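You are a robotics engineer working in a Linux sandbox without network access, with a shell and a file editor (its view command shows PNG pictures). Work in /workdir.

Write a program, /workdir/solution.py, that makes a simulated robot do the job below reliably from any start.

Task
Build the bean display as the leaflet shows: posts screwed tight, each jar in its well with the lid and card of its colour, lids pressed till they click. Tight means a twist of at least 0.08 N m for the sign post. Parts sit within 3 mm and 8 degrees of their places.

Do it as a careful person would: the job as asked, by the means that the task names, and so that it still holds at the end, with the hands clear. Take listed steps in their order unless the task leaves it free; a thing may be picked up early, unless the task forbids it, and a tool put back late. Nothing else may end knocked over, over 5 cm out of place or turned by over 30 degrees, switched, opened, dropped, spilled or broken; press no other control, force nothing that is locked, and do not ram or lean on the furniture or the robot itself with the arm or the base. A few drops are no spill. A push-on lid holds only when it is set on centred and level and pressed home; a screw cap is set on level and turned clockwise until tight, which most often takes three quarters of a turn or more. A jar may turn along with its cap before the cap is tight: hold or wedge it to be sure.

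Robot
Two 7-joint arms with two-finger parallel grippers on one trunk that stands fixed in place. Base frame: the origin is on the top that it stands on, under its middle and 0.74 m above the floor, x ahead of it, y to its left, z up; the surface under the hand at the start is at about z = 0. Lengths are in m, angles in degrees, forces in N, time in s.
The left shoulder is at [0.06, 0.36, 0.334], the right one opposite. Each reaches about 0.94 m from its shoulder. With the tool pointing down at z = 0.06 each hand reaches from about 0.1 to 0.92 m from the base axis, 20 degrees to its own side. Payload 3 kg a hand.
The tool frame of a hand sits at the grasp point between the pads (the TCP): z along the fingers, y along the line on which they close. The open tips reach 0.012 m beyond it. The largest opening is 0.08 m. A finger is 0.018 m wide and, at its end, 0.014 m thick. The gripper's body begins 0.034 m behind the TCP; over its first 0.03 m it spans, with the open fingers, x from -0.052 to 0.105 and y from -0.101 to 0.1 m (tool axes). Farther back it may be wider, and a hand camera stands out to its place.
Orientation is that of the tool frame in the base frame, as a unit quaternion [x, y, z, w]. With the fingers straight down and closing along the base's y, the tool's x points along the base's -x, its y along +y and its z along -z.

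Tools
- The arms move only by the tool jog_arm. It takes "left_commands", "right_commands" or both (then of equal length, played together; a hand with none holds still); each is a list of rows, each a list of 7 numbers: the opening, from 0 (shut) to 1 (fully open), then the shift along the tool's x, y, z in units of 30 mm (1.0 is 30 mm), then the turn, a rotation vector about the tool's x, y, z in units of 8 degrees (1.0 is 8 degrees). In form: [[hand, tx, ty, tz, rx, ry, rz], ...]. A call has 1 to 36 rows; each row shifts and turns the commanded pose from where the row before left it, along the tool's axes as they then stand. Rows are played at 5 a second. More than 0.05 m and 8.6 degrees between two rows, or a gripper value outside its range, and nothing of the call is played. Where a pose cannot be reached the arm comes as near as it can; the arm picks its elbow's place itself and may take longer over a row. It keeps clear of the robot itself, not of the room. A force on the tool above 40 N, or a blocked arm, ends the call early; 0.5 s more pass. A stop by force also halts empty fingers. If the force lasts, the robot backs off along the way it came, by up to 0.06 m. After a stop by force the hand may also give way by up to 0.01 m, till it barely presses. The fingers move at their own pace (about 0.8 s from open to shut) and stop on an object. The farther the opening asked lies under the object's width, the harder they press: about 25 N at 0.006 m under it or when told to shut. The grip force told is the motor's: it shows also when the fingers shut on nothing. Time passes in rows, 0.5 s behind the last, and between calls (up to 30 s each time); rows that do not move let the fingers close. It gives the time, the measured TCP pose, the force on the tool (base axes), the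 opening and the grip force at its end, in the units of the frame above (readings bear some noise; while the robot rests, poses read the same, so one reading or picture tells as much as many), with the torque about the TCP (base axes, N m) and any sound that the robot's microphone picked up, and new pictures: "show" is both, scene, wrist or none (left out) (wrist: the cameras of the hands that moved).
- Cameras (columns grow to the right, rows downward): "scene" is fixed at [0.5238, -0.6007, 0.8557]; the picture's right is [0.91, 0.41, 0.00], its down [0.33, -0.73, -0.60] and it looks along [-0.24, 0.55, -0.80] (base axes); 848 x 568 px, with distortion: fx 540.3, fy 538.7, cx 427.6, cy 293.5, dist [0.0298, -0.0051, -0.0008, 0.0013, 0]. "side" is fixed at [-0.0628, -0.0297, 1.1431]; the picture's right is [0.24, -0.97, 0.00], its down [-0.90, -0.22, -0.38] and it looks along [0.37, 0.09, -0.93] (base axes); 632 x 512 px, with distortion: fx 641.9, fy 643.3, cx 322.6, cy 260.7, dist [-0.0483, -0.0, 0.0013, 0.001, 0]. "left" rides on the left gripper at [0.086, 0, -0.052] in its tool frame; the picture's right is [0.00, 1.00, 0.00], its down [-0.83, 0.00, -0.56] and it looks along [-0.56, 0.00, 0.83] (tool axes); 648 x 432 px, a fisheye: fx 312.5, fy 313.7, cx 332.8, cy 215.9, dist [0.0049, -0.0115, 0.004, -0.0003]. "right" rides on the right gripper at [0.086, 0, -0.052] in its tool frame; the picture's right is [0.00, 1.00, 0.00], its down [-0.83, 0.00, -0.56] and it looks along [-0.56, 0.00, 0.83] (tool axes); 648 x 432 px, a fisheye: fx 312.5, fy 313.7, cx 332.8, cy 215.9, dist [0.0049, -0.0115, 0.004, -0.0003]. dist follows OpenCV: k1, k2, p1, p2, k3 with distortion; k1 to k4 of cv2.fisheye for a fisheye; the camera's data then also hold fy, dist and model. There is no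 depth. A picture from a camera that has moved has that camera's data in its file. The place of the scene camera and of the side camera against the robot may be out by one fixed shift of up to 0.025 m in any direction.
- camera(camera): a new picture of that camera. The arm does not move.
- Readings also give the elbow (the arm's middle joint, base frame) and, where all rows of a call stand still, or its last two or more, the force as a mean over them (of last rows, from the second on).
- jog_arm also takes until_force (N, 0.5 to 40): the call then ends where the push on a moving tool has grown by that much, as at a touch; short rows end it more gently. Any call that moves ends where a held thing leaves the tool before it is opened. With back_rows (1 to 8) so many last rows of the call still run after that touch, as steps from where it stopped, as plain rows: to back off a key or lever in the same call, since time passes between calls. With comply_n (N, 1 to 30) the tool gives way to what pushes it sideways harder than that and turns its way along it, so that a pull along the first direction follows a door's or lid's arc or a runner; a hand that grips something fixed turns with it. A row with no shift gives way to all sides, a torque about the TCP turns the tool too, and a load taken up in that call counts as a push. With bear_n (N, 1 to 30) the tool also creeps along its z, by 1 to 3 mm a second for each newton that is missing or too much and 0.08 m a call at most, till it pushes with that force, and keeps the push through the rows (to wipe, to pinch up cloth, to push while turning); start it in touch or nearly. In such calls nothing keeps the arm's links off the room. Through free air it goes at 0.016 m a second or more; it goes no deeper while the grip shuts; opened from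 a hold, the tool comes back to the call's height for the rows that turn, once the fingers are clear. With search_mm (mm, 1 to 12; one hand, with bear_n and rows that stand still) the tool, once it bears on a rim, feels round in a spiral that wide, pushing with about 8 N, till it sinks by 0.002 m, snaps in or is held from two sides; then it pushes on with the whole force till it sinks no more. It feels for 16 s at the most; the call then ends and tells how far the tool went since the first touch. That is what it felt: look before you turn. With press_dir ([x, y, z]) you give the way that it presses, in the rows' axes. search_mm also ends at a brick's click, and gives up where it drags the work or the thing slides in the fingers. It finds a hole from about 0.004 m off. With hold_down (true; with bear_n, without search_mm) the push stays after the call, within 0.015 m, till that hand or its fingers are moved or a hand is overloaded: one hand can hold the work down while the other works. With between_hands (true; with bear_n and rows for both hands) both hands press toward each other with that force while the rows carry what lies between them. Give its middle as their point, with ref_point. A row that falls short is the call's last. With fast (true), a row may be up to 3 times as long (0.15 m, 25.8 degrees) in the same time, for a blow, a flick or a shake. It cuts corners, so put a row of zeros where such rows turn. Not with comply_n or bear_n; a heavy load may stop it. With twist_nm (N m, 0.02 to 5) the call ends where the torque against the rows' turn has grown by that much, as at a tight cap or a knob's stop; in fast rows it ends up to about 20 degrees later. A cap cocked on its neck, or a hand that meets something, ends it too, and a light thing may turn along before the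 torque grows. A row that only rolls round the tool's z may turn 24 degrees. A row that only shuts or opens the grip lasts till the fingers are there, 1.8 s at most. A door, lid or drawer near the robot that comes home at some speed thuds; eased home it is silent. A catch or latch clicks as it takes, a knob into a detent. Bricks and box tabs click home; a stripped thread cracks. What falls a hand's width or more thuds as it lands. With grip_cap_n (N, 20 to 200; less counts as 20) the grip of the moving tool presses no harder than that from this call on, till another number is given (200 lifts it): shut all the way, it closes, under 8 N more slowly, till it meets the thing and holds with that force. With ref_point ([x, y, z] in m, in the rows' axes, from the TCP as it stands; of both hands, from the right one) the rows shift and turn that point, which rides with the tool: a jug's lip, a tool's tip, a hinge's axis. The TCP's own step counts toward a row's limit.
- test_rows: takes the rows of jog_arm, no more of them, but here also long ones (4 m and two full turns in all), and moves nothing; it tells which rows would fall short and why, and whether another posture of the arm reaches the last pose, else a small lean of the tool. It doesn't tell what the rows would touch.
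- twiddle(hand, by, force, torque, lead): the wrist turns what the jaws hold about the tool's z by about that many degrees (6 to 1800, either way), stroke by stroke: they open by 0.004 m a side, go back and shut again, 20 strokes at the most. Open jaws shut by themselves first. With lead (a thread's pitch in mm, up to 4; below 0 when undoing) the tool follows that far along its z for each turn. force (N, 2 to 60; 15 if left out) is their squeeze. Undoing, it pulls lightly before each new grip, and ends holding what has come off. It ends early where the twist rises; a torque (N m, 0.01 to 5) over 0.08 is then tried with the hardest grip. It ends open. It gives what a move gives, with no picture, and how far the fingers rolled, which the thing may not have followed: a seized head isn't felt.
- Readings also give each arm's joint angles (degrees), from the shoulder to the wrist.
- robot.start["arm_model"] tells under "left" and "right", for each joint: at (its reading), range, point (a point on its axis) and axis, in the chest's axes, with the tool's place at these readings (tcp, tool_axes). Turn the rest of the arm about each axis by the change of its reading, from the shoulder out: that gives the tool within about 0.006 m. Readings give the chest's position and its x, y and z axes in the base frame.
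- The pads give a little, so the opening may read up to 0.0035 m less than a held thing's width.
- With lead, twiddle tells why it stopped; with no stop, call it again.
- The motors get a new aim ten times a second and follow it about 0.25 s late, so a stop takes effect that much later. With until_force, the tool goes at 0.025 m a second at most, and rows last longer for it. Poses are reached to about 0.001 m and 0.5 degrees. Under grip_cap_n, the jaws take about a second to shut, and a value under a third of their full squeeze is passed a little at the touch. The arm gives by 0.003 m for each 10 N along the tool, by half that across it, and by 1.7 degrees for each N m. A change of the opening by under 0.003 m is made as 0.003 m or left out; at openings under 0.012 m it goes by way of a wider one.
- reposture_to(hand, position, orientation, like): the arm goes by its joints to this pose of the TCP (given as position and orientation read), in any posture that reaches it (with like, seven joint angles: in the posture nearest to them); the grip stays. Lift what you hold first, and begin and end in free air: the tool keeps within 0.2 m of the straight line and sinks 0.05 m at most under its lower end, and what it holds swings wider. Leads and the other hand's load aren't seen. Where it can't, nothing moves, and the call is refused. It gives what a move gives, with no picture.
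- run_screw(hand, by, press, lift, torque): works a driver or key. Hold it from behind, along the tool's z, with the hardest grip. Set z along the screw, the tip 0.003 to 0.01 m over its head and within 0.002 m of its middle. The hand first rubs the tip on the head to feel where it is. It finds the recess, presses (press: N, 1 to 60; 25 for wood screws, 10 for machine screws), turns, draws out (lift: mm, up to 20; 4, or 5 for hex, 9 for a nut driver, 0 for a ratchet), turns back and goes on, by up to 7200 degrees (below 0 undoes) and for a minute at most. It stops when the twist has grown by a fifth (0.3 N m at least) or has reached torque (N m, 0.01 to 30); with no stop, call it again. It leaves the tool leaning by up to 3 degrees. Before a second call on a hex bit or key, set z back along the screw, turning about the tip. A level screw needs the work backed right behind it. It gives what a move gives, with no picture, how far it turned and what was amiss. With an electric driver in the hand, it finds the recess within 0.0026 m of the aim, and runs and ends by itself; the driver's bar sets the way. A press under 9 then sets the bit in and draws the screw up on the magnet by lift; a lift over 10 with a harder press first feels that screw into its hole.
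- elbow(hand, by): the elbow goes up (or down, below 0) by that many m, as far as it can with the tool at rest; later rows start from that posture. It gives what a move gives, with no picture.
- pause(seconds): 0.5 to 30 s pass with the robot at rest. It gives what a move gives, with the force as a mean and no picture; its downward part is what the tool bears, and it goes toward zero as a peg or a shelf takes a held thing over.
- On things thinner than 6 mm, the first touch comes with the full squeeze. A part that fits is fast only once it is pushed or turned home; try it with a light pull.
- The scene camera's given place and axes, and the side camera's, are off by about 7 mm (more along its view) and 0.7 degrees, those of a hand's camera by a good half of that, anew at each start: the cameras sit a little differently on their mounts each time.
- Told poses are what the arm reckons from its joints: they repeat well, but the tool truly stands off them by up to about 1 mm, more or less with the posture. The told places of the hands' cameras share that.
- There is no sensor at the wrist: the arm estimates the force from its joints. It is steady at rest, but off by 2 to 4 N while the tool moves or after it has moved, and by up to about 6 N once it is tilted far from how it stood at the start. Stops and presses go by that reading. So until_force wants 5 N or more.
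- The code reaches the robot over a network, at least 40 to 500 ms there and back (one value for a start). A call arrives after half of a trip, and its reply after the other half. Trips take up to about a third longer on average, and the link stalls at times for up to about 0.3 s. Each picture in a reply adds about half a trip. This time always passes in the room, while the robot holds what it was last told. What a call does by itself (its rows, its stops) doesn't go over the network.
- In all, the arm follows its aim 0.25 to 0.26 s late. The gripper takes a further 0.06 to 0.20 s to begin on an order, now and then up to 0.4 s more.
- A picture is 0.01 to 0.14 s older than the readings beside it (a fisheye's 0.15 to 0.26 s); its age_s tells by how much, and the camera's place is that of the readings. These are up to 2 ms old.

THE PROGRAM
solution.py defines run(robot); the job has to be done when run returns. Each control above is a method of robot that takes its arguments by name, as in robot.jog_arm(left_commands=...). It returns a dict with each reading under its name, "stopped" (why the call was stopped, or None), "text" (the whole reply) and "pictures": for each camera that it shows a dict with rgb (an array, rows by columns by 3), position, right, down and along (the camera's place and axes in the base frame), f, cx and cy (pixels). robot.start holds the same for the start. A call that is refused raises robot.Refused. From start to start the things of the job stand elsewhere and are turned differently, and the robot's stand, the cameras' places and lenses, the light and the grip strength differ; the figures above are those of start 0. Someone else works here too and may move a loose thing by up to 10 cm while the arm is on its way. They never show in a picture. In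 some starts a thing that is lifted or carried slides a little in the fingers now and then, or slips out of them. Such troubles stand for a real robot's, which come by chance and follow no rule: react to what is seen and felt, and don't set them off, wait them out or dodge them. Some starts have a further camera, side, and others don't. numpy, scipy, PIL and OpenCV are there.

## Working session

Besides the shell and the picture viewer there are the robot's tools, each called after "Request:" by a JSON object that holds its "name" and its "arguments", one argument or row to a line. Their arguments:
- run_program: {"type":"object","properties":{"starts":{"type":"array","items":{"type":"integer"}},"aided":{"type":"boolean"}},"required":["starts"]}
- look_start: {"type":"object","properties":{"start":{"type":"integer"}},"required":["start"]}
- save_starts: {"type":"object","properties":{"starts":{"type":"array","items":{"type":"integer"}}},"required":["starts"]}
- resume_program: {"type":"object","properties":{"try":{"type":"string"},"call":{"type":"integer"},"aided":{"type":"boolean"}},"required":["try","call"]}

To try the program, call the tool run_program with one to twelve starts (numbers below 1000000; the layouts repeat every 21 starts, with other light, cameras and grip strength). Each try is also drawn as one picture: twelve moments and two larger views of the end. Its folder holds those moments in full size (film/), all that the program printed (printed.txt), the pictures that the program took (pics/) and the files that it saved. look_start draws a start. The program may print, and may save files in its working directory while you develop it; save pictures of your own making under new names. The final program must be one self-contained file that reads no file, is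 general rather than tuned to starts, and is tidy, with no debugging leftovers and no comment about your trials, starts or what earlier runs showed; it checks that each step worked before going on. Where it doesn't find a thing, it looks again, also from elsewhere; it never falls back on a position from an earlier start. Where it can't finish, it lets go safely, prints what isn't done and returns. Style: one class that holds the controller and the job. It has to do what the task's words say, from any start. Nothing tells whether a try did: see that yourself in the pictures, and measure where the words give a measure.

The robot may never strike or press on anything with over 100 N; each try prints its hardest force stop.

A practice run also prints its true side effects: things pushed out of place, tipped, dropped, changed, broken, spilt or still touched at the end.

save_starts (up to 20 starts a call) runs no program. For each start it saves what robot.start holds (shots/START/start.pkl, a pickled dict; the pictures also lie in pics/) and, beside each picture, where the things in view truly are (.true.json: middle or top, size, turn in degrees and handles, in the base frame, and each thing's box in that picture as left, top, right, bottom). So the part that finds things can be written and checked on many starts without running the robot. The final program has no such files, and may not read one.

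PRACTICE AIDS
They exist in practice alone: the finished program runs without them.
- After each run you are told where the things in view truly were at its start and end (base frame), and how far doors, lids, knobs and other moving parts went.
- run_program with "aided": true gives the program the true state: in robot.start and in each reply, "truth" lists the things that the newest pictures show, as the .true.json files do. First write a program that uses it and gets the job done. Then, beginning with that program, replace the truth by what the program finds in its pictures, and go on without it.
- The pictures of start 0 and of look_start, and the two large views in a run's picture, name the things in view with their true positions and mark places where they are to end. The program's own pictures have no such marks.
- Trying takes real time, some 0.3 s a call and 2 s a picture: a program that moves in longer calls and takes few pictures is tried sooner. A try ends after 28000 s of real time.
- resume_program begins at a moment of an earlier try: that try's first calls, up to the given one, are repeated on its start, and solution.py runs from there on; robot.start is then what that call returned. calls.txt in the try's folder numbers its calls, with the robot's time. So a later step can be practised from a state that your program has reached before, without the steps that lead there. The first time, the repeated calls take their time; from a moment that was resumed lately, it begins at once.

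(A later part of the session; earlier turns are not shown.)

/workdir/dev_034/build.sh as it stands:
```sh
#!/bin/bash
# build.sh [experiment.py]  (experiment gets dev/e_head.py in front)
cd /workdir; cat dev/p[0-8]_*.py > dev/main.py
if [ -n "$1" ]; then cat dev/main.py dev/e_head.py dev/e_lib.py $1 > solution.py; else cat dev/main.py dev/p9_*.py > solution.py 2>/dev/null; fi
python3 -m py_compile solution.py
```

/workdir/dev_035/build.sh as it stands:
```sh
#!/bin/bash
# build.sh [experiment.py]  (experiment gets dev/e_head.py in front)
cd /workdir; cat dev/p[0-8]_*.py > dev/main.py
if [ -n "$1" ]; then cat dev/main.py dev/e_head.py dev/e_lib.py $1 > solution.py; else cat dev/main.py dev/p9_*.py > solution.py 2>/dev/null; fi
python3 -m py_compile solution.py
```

```bash
cd /workdir && cat dev/p7_job.py
```

```text
    # ------------------------------------------------------------------------ a card that lies flat

    def course_to_edge(self, start, turn, solids):
        """The shifts and turns, in small steps, that take a flat card over roomy table to the edge behind the robot.

        A long course ends short of the edge, for another look.
        """
        grid = np.moveaxis(np.mgrid[0:0.8:0.01, -0.55:0.4:0.01, :1], 0, -1)[:, :, 0]
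        grid += [self.table.edge + 2 * CARD_HALF[2] - JUT - FACE, self.base.p[1], start[2]]
        room = gap_to(solids[1:] + FEET + NOOKS, grid.reshape(-1, 1, 3), np.zeros(1), 0.13).reshape(grid.shape[:2])
        effort = 1 + (0.07 / np.maximum(room, 0.02)) ** 4
        ahead = np.where(grid[..., 0] == grid[0, 0, 0], effort, np.inf)
        for _ in range(200):
            ahead = np.minimum.reduce([ahead, *(minimum_filter(ahead, size) + length * effort
                                                for size, length in (((1, 3), 1), ((3, 1), 1), (3, 1.41)))])
        cells = np.moveaxis(np.indices(room.shape), 0, -1).reshape(-1, 2)
        way = [np.linalg.norm(grid - start, axis=-1).argmin()]
        while cells[way[-1], 0] > 0:
            way.append(np.where(np.abs(cells - cells[way[-1]]).max(1) == 1, ahead.ravel(), np.inf).argmin())
        way = way[1:] or way
        points, turning = grid.reshape(-1, 3)[way], int(abs(turn) / 8)
        spot = np.argmax(np.minimum(room.ravel()[way], 0.05 + points[:, 0] / 2))
        points = np.vstack([start, np.repeat(points, 1 + turning * (np.arange(len(way)) == spot), 0)])
        points = points[:-4] if len(points) > 14 else points
        return points - start, turn * np.clip((np.arange(len(points)) - spot) / (turning + 1), 0, 1)

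    def headway(self, hand, q, p, R, solids, planning):
        """For each posture, through how many of its row of poses it gets clear and at ease, and at what cost."""
        arm, balls = self.arms[hand], hand_balls(hand, HANDLING["face"].width)
        going, steps, cost = np.arange(len(q)), np.zeros(len(q), int), np.zeros(len(q))
        while len(going) and (step := steps.max()) < p.shape[1]:
            q, reached = solve_arm(arm, q, p[going, step], R[going, step], 4, ease=False)
            gap = np.minimum(self.hand_gap(balls, p[going, step], R[going, step], solids[1:]),
                             self.arm_gap(hand, q, solids, not planning))
            reached &= ((gap > 0.001 + 0.002 * planning) & (q[:, 3] < DRAG_ELBOW - 3 * planning)
                        & (strain(arm, q) < MOST_STRAIN - 0.3 * planning))
            going, q = going[reached], q[reached]
            steps[going] += 1
            cost[going] += strain(arm, q) + 2 * np.clip(1 - gap[reached] / 0.03, 0, 1)
        return steps, cost

    def stroke(self, face, shifts, turns, solids):
        """The stance from which the fingertips can follow a course farthest, with the tool's poses along it."""
        ways = list(itertools.product(grips_for("face", DRAG_PITCHES), ROUND))
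        p, R = map(np.array, zip(*(tool_at(face, grip, turn + turns) for grip, turn in ways)))
        p, stances = p + shifts, []
        for hand, arm in self.arms.items():
            for seeds in seed_postures(arm, hand, p[:, 0], R[:, 0]).swapaxes(0, 1):
                below = solve_arm(arm, seeds, p[:, 0], R[:, 0])[0]
                above, reached = solve_arm(arm, below, p[:, 0] + RISE * UP, R[:, 0], 12, ease=False)
                steps, cost = self.headway(hand, below, p, R, solids, planning=True)
                cost = cost / 8 - steps * (1 - self.distaste(hand, above) / 4)
                stances += [Record(hand=hand, grip=ways[i][0], turn=ways[i][1], above=above[i], cost=cost[i],
                                   p=p[i, 1:steps[i]], R=R[i, 1:steps[i]]) for i in np.flatnonzero(
                    reached & (steps > 1) & (self.arm_gap(hand, above, solids, False) > 0.01))]
        if not stances:
            raise RuntimeError("a card lies flat where it cannot be slid away")
        return min(stances, key=lambda stance: stance.cost + stance.grip.cost / 2)

    def rub(self, stance, solids):
        """Presses the fingertips on the card under them and follows a stroke, for as long as that goes well."""
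        hand, floor = stance.hand, self.pose(stance.hand)[0][2] - 0.005
        for first in range(0, len(stance.p), 4):
            p, R = stance.p[first:first + 4], stance.R[first:first + 4]
            self.stand(hand, 5, **self.pressing(hand, DRAG_FORCE))
            steps = self.headway(hand, self.joints(hand)[None], p[None], R[None], solids, planning=False)[0][0]
            end = np.r_[p[steps - 1, :2], self.pose(hand)[0][2]]
            stuck = not steps or end[2] < floor or self.move(hand, end, R[steps - 1], 0.005, until_force=12)["stopped"]
            if stuck:
                self.balked[hand].append(stance.above)
            if stuck or steps < len(p):
                break

    def shove(self, card):
        """Drags a flat card by its face toward the table's edge, which it is to reach with its top ahead."""
        face, solids = part("face", card.p + FACE * card.R[:, 2] + CARD_HALF[0] * UP), self.solids([card])
        stance = self.stroke(face, *self.course_to_edge(face.p, 180 - bearing(card.R) % 360, solids), solids)
        hand, offset = stance.hand, face.p - card.p
        self.set_opening(hand, stance.grip.width)
        if not self.travel(hand, stance.above):
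            return self.balked[hand].append(stance.above)
        if self.confirms([self.look(hand)], card) and self.descend(altered(face, p=card.p + offset), stance):
            start, axes = self.pose(hand)
            self.rub(stance, solids)
            turned = spin(UP, heading(self.pose(hand)[1] @ axes.T))
            card.p, card.R = np.r_[self.pose(hand)[0][:2], start[2]] + turned @ (card.p - start), turned @ card.R
            self.ease_off(hand)
            self.rise(hand, "face")
        if not self.confirms([self.look(hand)], card) or card.match < 0.7:
            self.relocate(card)

    def salvage(self, card):
        """Slides a flat card part way over the table's edge; returns a plan to take it by its faces, or None."""
        for _ in range(20):
            top = card.p + 2 * CARD_HALF[2] * card.R[:, 2]
            if abs(self.table.edge - JUT - top[0]) < 0.003 and card.R[0, 2] < -0.98:
                break
            self.shove(card)
        else:
            return None
        solids, site = self.solids([card]), next(site for site in self.open_sites("card") if site.colour == card.colour)
        grips = [grip for grip in grips_for("card", PITCHES[:4]) if not is_shallow(card, grip)]
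        plans = (self.plan(tipped_up(card), seat, solids, grips, SCOOP_PLAY)
                 for seat in [site, *self.spare_sites(card, site, solids)])
        return next(filter(None, plans), None)

    # ------------------------------------------------------------------------------------- the job

    def lay_out(self):
        """The sites of all the parts, in the leaflet's order."""
        def site(kind, colour, host, x, y, z):
            return altered(part(kind, self.base.p + self.base.R @ [x, y, z], self.base.R, colour),
                           host=host, thing=None, tight=False)

        stations, ends, floor = list(zip(self.order, STATIONS)), (HOLE_Y, -HOLE_Y), BASE_TOP - WELL_DEPTH
        posts = [site("post", None, self.base, HOLE_X, y, BASE_TOP) for y in ends]
        jars = [site("jar", colour, self.base, WELL_X, y, floor) for colour, y in stations]
        lids = [site("lid", jar.colour, jar, WELL_X, y, floor + JAR_HEIGHT - LID_DEPTH)
                for jar, y in zip(jars, STATIONS)]
        cards = [site("card", colour, self.base, SLOT_X, y, BASE_TOP - SLOT_DEPTH) for colour, y in stations]
        finials = [site("finial", None, post, HOLE_X, y, BASE_TOP + WOOD + PIN - FINIAL_DEPTH)
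                   for post, y in zip(posts, ends)]
        self.sites = [*posts, *jars, *lids, *cards, site("sign", None, self.base, HOLE_X, 0, BASE_TOP + WOOD), *finials]

    def open_sites(self, kind):
        return [site for site in self.sites if site.kind == kind and site.thing is None]

    def parts_for(self, site):
        """The parts that may go to a site: of its colour, not yet built in, and with no other in the way."""
        return [thing for thing in self.all_of(site.kind) if thing.colour == site.colour
                and not any(other.thing is thing for other in self.sites)
                and all(other is thing and not thing.parked for other in self.standing_on(site))]

    def built_before(self, kind, shift):
        """The solids that the display will have when a kind's turn comes, if the base is shifted so."""
        built = [self.base, *(site for site in self.sites if site.kind in STEPS[:STEPS.index(kind)])]
        return [piece for site in built for piece in bulk_of(altered(site, p=site.p + shift))]

    def clear_ahead(self, shift):
        """Moves parts that the growing display would hem in to open table."""
        for kind in ("lid", "sign", "finial"):
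            gone = [thing for thing in self.things if thing.kind in STEPS[:STEPS.index(kind)]]
            for thing in self.all_of(kind):
                later = self.solids(gone + [thing]) + self.built_before(kind, shift)
                site = next(site for site in self.sites if (site.kind, site.colour) == (kind, thing.colour))
                if not any(self.easiest_stance(thing, grips, later)
                           for grips in (grips_for(kind)[:3], grips_for(kind)[3:])):
                    for _ in range(3):
                        plan = self.relay(thing, altered(site, p=site.p + shift), self.solids([thing]), later)
                        if plan is None or self.carry_out(thing, plan):
                            break

    def slides(self, host, point, length):
        """The shifts of the rack or the base that take a point away from the robot, and how cramped each leaves it."""
        shifts, balls = length * spin(UP, [0, 30, -30, 55, -55]) @ off_robot(point), balls_of(host.kind)
        others = self.bulks([thing for thing in self.things if root(thing) is host])
        room = gap_to(others, (host.p + shifts)[:, None] + balls[:, :3] @ host.R.T, balls[:, 3], 0.008)
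        return shifts, 1 - room / 0.008

    def drag(self, hand, host, shift):
        """Slides the rack or the base, which the fingers have hold of."""
        start = self.pose(hand)[0]
        self.move(hand, self.aim[hand][0] + shift, step=0.004, until_force=24 if host is self.base else 14)
        self.displace(host, host.p + (self.pose(hand)[0] - start) * [1, 1, 0], host.R)

    def slot_cost(self, slot, shift):
        """How hard it would be to put a card in its slot, with some room to spare, if the base were shifted so."""
        shift = shift - 0.003 * off_robot(slot.p)
        solids = self.solids(self.things) + self.built_before("card", shift)
        for grips in (grips_for("card")[:20], grips_for("card")[20:]):
            costs = [stance.cost + stance.grip.cost for hand in HANDS
                     for stance in self.putting_stances(hand, altered(slot, p=slot.p + shift), grips, solids)]
            if costs:
                return min(costs)
        return np.inf

    def slide_base(self, jar, shift):
        """Slides the empty base, with the fingers in a jar's well."""
        stances = [stance for hand in HANDS for stance in self.stances(
            hand, altered(jar, kind="well"), grips_for("well")[:1], 0, self.solids([self.base]))]
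        for stance in sorted(stances, key=lambda stance: stance.cost):
            if self.travel(stance.hand, stance.above):
                self.set_opening(stance.hand, HANDLING["well"].width)
                if self.track_base(self.look(stance.hand)) and self.descend(altered(jar, kind="well"), stance):
                    self.drag(stance.hand, self.base, shift)
                    self.rise(stance.hand, "well")
                return self.refind_base()

    def make_room(self):
        """Slides the base off where the robot itself keeps the hands from a slot, and clears its surroundings."""
        still, origin, slots = np.zeros(3), self.base.p, self.open_sites("card")
        for jar, slot in 2 * list(zip(self.open_sites("jar"), slots)):
            length = min(SHIFT, MOST_SHIFT - np.linalg.norm(self.base.p - origin))
            if length > 0.01 and self.slot_cost(slot, still) > AWKWARD_SLOT:
                shifts, cramped = self.slides(self.base, slot.p, length)
                costs = cramped + [max(self.slot_cost(other, shift) for other in slots) for shift in shifts]
                self.clear_ahead(shifts[costs.argmin()])
                self.slide_base(jar, shifts[costs.argmin()])
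        self.clear_ahead(still)

    def slide_rack(self):
        """Where the robot itself keeps the hands from a card, slides the rack off by another card."""
        pairs = [(card, site) for site in self.open_sites("card") for card in self.parts_for(site)]
        stuck = [card for card, site in pairs if not (
            self.plan(card, site, self.solids([card])) or self.relay(card, site, *2 * [self.solids([card])]))]
        handles = [(card, self.easiest_stance(card, grips_for("card"), self.solids([card])))
                   for card, _ in pairs if stuck and card.host is stuck[0].host]
        for card, stance in sorted((pair for pair in handles if pair[1]), key=lambda pair: pair[1].cost):
            if self.reach(card, stance):
                hand, opening = stance.hand, self.opening[stance.hand]
                self.set_opening(hand, 0, rows=2)
                shifts, cramped = self.slides(card.host, stuck[0].p, SHIFT)
                self.drag(hand, card.host, shifts[cramped.argmin()])
                self.set_opening(hand, opening, rows=2)
                self.rise(hand, "card")
                return

    def choose(self, sites):
        """The part to move next and its plan. The hardest goes first, while there are free seats for a relay."""
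        plans = [[(thing, plan) for thing in self.parts_for(site)
                  if (plan := self.plan(thing, site, self.solids([thing])))] for site in sites]
        least = [min((plan.cost for _, plan in pairs), default=np.inf) for pairs in plans]
        for i in np.argsort(least)[::-1]:
            for thing in self.parts_for(sites[i]) if least[i] > AWKWARD_PLAN else ():
                solids = self.solids([thing])
                plan = self.relay(thing, sites[i], solids, solids, least[i] - 1, is_fallen(thing) and not plans[i])
                if plan:
                    return thing, plan
        direct = [pair for pairs in plans for pair in pairs]

        def cost(pair):
            thing, plan = pair
            rivals = [other for rival, other in direct if rival is not thing and other.site is not plan.site]
            rest = min((other.cost for other in rivals), default=50) if thing.colour is None else -2 * plan.cost
            return plan.cost + rest - 100 * (root(thing) is self.base)

        return min(direct, key=cost, default=(None, None))

    def stow(self, hand, plan):
        """Puts the held thing back, or else down wherever its grip allows."""
        thing = self.held[hand]
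        places = [(thing.origin, plan)] if lean(thing.origin.R) < 3 else []
        spares = self.spare_sites(thing, plan.site, self.solids(), is_fallen(thing.origin))
        places += [(spare, None) for spare in spares]
        return any(self.holds(hand, thing.kind) and self.put(hand, *place) for place in places)

    def carry_out(self, thing, plan):
        """Takes a thing to the plan's site; where that fails, puts it down or finds out where it now is."""
        hand = plan.hand
        if self.reach(thing, plan) and self.take(thing, plan) and self.put(hand, plan.site, plan.put):
            return True
        if self.held[hand] is not None and self.stow(hand, plan):
            self.balked[hand].append(plan.above)
            return False
        if self.held[hand] is not None:
            if self.holds(hand, thing.kind):
                raise RuntimeError(f"a {thing.kind} could be neither seated nor put down")
            self.in_hands()
            self.held[hand], thing.p = None, thing.p * [1, 1, 0]
        self.relocate(thing)
        return False

    def fell_in(self, thing, plan):
        """Whether a thing that got away has dropped into its seat; if so, the hand goes back over it.

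        That is not enough for a lid, which is pressed on while it is held.
        """
        self.stance = plan.put
        return thing.kind != "lid" and is_in(thing, plan.site) and self.travel(plan.hand, plan.put.above)

    def tighten(self, post, site):
        """Grips a post that stands in its hole from straight above, and screws it tight."""
        for _ in range(3):
            stance = not site.tight and self.easiest_stance(post, grips_for("post")[:1], self.solids([post]))
            if stance and self.reach(post, stance):
                site.tight = self.screw(stance.hand)
                self.rise(stance.hand, "post")
                self.track_base(self.look(stance.hand))
        if not site.tight:
            raise RuntimeError("a post could not be screwed tight")

    def finish(self, thing, site, hand):
        """Checks a part that was just let go on its site, and screws or presses it home; whether it is."""
        views = self.observe(hand, [thing])
        seen = views and self.sight_askew(views, thing, hand, site)
        if not views:
            self.refind_base()
        if not (seen and seen.match > 0.45 and seen.cover > 0.15):
            self.relocate(thing)
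            seen, views = thing, []
        if not is_in(seen, site):
            thing.p, thing.R = seen.p, seen.R
            return False
        if site.kind == "post":
            self.tighten(thing, site)
        if site.kind == "card":
            home, high = (self.sight(views, altered(thing, p=site.p + lift * UP), sliding(thing, 0.001), 0.002)
                          for lift in (0, CARD_SLIDE))
            if seen.p[2] > site.p[2] + 0.0015 or support(home) < support(high) + 5:
                return self.travel(hand, self.stance.above) and self.press_home(hand, thing)
        return True

    def do_step(self, kind):
        """Builds in all the parts of one kind."""
        for _ in range(14):
            sites = self.open_sites(kind)
            thing, plan = self.choose(sites)
            flat = [card for card in self.all_of(kind) if is_flat(card)]
            if flat and not plan:
                thing, plan = flat[0], self.salvage(flat[0])
            if not plan:
                break
            seated = self.carry_out(thing, plan) or self.fell_in(thing, plan)
            if seated and any(plan.site is site for site in sites) and self.finish(thing, plan.site, plan.hand):
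                plan.site.thing = thing
        if self.open_sites(kind):
            raise RuntimeError(f"no way was found to seat each {kind}")

    def assemble(self):
        for kind in STEPS:
            if kind == "card":
                self.slide_rack()
            self.do_step(kind)

    def withdraw(self):
        """Sets down what a hand still holds, and takes both hands away from the work."""
        for hand, thing in self.held.items():
            if thing is not None:
                for site in [thing.origin, *self.spare_sites(thing, None, self.solids())]:
                    stances = self.putting_stances(hand, site, [thing.grip], self.solids())
                    if stances and self.travel(hand, stances[0].above):
                        break
                self.move(hand, self.aim[hand][0] * [1, 1, 0], step=0.01, until_force=7)
                self.let_go(hand)
        for hand in 2 * HANDS:
            self.give_way(hand, self.joints(self.mate(hand)))

    def build(self):
        try:
            self.survey()
            self.lay_out()
            self.make_room()
            self.assemble()
            print("The display is built.")
        except (RuntimeError, self.robot.Refused) as trouble:
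            undone = [f"{site.colour or 'a'} {site.kind}" for site in self.sites if site.thing is None]
            print(f"Stopped, as {trouble}. Not built in: {', '.join(undone) or 'all parts'}.")
        self.withdraw()
```

```bash
cd /workdir && awk 'length>120 {print FILENAME": "FNR}' dev/p*.py; cat dev/e_all.py; cat dev/ev.sh; cat dev/e_head.py | head -120; dev/build.sh dev/e_all.py && echo built
```

```text
dev/plantest.py: 8
dev/plantest.py: 13
dev/plantest.py: 15
dev/plantest.py: 20
def run(robot):
    def f(b):
        try:
            if not b.surveyed:
                b.survey();ckpt(b,'survey');print(b.order,[(mm(m[:3]),m[3:]) for m in b.mount.values()])
                for t in b.things: print(nm(t),mm(t.p),round(heading(t.R),1),round(t.match,2),round(t.cover,1))
            if not b.sites: b.lay_out()
            if b.open_sites('post'): b.make_room()
            b.assemble()
            ckpt(b,'end');print('DONE')
        finally:
            b.withdraw()
    guarded(robot,f)
#!/bin/bash
# notable events of runs
for d in "$@"; do echo "## $d"; awk '/== /{split($0,a,"== ");split(a[2],b," \\[");cur=b[1]} /STOW|RELOCATE|FOUND|FAILED|FALSE|NOT SEEN|REFUSED|SHORT|REFIND|lower False|press_home False|Error|heard (thud|crack|knock)|above 40|blocked|exceeded/{print cur":"substr($0,1,130)} /(take_aim|seen_in|finish) v/{s=$0;sub(/.* d\[/,"",s);sub(/\].*/,"",s);split(s,v," ");if(v[1]^2+v[2]^2+v[3]^2>12)print cur":"substr($0,6,120)}' runs/$d/log.txt | uniq; done


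import pickle, sys, traceback, time, base64, zlib
np.set_printoptions(precision=2,suppress=True,linewidth=200)
def mm(v): return (np.array(v)*1000).round(1)
def nm(t): return f"{t.colour or ''} {t.kind}".strip()
def rd(b,h,tag=''): print(f'  [{b.n}]',tag,'tcp',mm(b.pose(h)[0]),'F',b.push(h),'w',b.width(h),'grip',b.readings[h+'_grasp_force'])
class Logged(BeanDisplay):
    def __init__(s,robot):
        super().__init__(robot);s.shots=[];s.n=0;s.cks=0
    def call(s,control,**a):
        try: r=super().call(control,**a)
        except s.robot.Refused as e:
            print(f'   [{s.n}] REFUSED {control}',a.get('hand'),np.array(a.get('like',[])).round(),np.array(a.get('position',[])));raise
        s.n+=1
        if r.get('stopped'):
            h=a.get('hand') or ('left' if 'left_commands' in a else 'right')
            print(f'   [{s.n}] {control}',h,r['stopped'].split(';')[0].replace('the force on the tool changed by as much as was asked','FORCE'),mm(s.pose(h)[0]),s.push(h))
        if r.get('heard'): print(f'   [{s.n}] heard',r['heard'])
        if 'search_mm' in a or control=='twiddle': print('      ',{k:v for k,v in r.items() if not k.startswith(('left','right','chest','pictures','text','arm_model','truth','stopped'))})
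        return r
    def jog(s,hand,rows,**o):
        p,R=s.aim[hand]
        for shift,turn in rows: p,R=p+R@shift,R@turn_matrix(turn)
        r=super().jog(hand,rows,**o);q,S=s.pose(hand)
        if not r['stopped'] and 'bear_n' not in o and sys._getframe(1).f_code.co_name!='bear' and (np.linalg.norm(q-p)>.003 or np.linalg.norm(turn_vector(S@R.T))>1.5):
            print(f'   [{s.n}] SHORT',hand,'by',mm(q-p),turn_vector(S@R.T),'at',mm(q),'q',s.joints(hand),'|',[l for l in r['text'].split('\n') if not l.startswith(('left_','right_','chest','clock')) and 'joints allow' not in l])
        return r
    def look(s,hand):
        v=super().look(hand);r=s.readings
        pic={**r['pictures'][hand],'rgb':None}
        s.in_hands()
        s.shots.append(dict(tag=str(s.n),cam=hand,pic=pic,read={k:x for k,x in r.items() if k not in('pictures','truth','arm_model')},truth=r.get('truth'),things=pickle.dumps(s.things),held={h:(None if t is None else [i for i,u in enumerate(s.things) if u is t][0]) for h,t in s.held.items()}))
        return v
    def sight(s,views,thing,*a):
        t=super().sight(views,thing,*a);who=sys._getframe(1).f_code.co_name
        if who!='track_base' or t.match<.7 or np.linalg.norm(t.p-thing.p)>.001: print(f'      #{len(s.shots)-1} {who} {nm(thing)} m{t.match:.2f} c{t.cover:.2f} d{mm(t.p-thing.p)} r{turn_vector(t.R@thing.R.T)}')
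        return t
    def sight_askew(s,views,thing,*a):
        t=super().sight_askew(views,thing,*a);f=sys._getframe(1);who=f.f_code.co_name
        if who=='sight_load': who=f.f_back.f_code.co_name
        c=t.p+t.R[:,2]*{'post':.072,'jar':.031,'lid':.0075,'card':.023,'sign':.0225,'finial':.013}[t.kind];e=''
        T=[u for sh in s.shots[-len(views):] for u in sh['truth'] or [] if u['name'].split()[-1]==t.kind and np.linalg.norm(u['centre']-c)<.04]
        if T: u=min(T,key=lambda u:np.linalg.norm(u['centre']-c));e=f' TRUE{mm(u["centre"]-c)} t{u["tilt"]}'
        print(f'      #{len(s.shots)-1} {who} v{len(views)} m{t.match:.2f} c{t.cover:.2f} d{mm(middle_of(t)-middle_of(thing))} r{np.linalg.norm(turn_vector(t.R@thing.R.T)):.1f} lean{lean(t.R):.1f}{e}')
        return t
    def seen_in(s,hand,site):
        r=super().seen_in(hand,site)
        if not r: print('   NOT SEEN IN',mm(middle_of(s.held[hand])-middle_of(site)))
        return r
    def finish(s,*a):
        r=super().finish(*a)
        if not r: print('   FINISH FALSE')
        return r
    def stow(s,*a):
        print('   STOW');return super().stow(*a)
    def carry_out(s,thing,plan,*a):
        ckpt(s)
        print(f'== {nm(thing)} {mm(thing.p)} -> {mm(plan.site.p)} {plan.hand} pitch {-np.degrees(np.arcsin(-plan.grip.R[0,2])):.0f} grip {mm(-plan.grip.R.T@plan.grip.p)} cost {plan.cost:.1f} t={s.readings["clock"]:.0f} cpu={time.process_time():.0f}')
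        r=super().carry_out(thing,plan,*a)
        if not r: print('   CARRY_OUT FAILED')
        return r
    drops={}
    def fumble(s,hand,when):
        t=s.held[hand]
        if t is not None and s.drops.get(t.kind,[None])[:1]==[when]:
            s.drops[t.kind].pop(0);print('   TEST DROP',nm(t),when,mm(s.pose(hand)[0]))
            s.set_opening(hand,HANDLING[t.kind].width+.008,rows=2);s.set_opening(hand,0,rows=2);return True
    def take(s,thing,stance):
        r=super().take(thing,stance)
        if not r: print('   NOT CAUGHT')
        if r: s.fumble(stance.hand,'rise')
        return r
    def hop(s,hand,*a):
        r=super().hop(hand,*a)
        return r and not s.fumble(hand,'hop')
    def lower(s,hand,site,p,R):
        r=super().lower(hand,site,p,R);print(f'   [{s.n}] lower',r,'off',mm(s.pose(hand)[0]-p),'F',s.push(hand),'w',s.width(hand));return r
    def bear(s,hand,force,**o):
        p=s.pose(hand)[0];r=super().bear(hand,force,**o);print(f'   [{s.n}] bear',force,o,'sank',mm(r-p[2]),'went',mm(s.pose(hand)[0]-p),'F',s.push(hand));return r
    def press_home(s,hand,card):
        r=super().press_home(hand,card);print('   press_home',r,'top',mm(card.p[2]+.046));return r
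    def relocate(s,thing):
        p=thing.p;print('   RELOCATE',nm(thing));super().relocate(thing);print('   FOUND',mm(thing.p-p),'lean',lean(thing.R).round(),round(thing.match,2))
    def drag(s,hand,host,point):
        p=host.p;super().drag(hand,host,point);print(f'   [{s.n}] DRAG',host.kind,mm(host.p-p),s.push(hand))
    def refind_base(s):
        p,h=s.base.p,heading(s.base.R);super().refind_base();print('   REFIND BASE',mm(s.base.p-p),heading(s.base.R)-h)
    def travel(s,hand,goal,*a):
        r=super().travel(hand,goal,*a)
        if not r: print('   TRAVEL FAILED',hand,a,goal.round(),'from',s.joints(hand).round(),'mate',s.joints(s.mate(hand)).round())
        return r
    def tr(b,card):
        c=middle_of(card);T=[u for u in b.readings.get('truth') or [] if u['name'].endswith('card')]
        if T: u=min(T,key=lambda u:np.linalg.norm(u['centre']-c));return f'TRUE{mm(u["centre"]-c)}'
    def shove(s,card):
        ckpt(s);print('SHOVE from',mm(middle_of(card)),bearing(card.R).round(),'tilt',np.degrees(np.arccos(min(1,abs(card.R[2,0])))).round(),s.tr(card));super().shove(card)
    def scoop(s,card,st):
        print('SCOOP from',mm(middle_of(card)),bearing(card.R).round(),s.tr(card));return super().scoop(card,st)
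    def stroke(s,face,shifts,*a):
        st=super().stroke(face,shifts,*a);p,R=st.p[-1],st.R[-1];p0,R0=tool_at(face,st.grip,st.turn)
        print('  stroke',st.hand,'pitch',round(180-lean(R)),len(st.p),'of',len(shifts)-1,'by',mm(p-p0),'turn',heading(R@R0.T).round(),'cost',round(st.cost,1),st.above.round());return st
    def ease_off(s,hand):
        if sys._getframe(1).f_code.co_name=='shove': rd(s,hand,'rubbed')
        super().ease_off(hand)
    def state(s): return dict(things=s.things,mount=s.mount,grey=s.grey,order=s.order)
    def dump(s):
        pickle.dump(dict(shots=s.shots[:60],**s.state()),open('data.pkl','wb'))
        for i in range(60,len(s.shots),60): pickle.dump(s.shots[i:i+60],open(f'more_{i:04d}.pkl','wb'))
def ckpt(b,name=None):
    d={k:v for k,v in b.__dict__.items() if k not in('robot','shots','readings')}
    d['readings']={k:v for k,v in b.readings.items() if k not in('pictures','truth','arm_model')}
    pickle.dump((b.n,d),open(f'ck_{name or b.n}.pkl','wb'));print('-- ckpt',name or b.n,end=' ')
def restore(robot,blob):
    n,d=pickle.loads(zlib.decompress(base64.b64decode(blob)))
    b=Logged.__new__(Logged);b.balked={h:[] for h in HANDS};b.table=table_from(-.088);b.__dict__.update(d);b.robot=robot;b.shots=[];b.n=n;return b
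def guarded(robot,f):
    out=sys.stdout;sys.stdout=open('log.txt','w',buffering=1);t0=time.process_time()
    b=restore(robot,STATE) if 'STATE' in globals() else Logged(robot)
    try: f(b)
built
```

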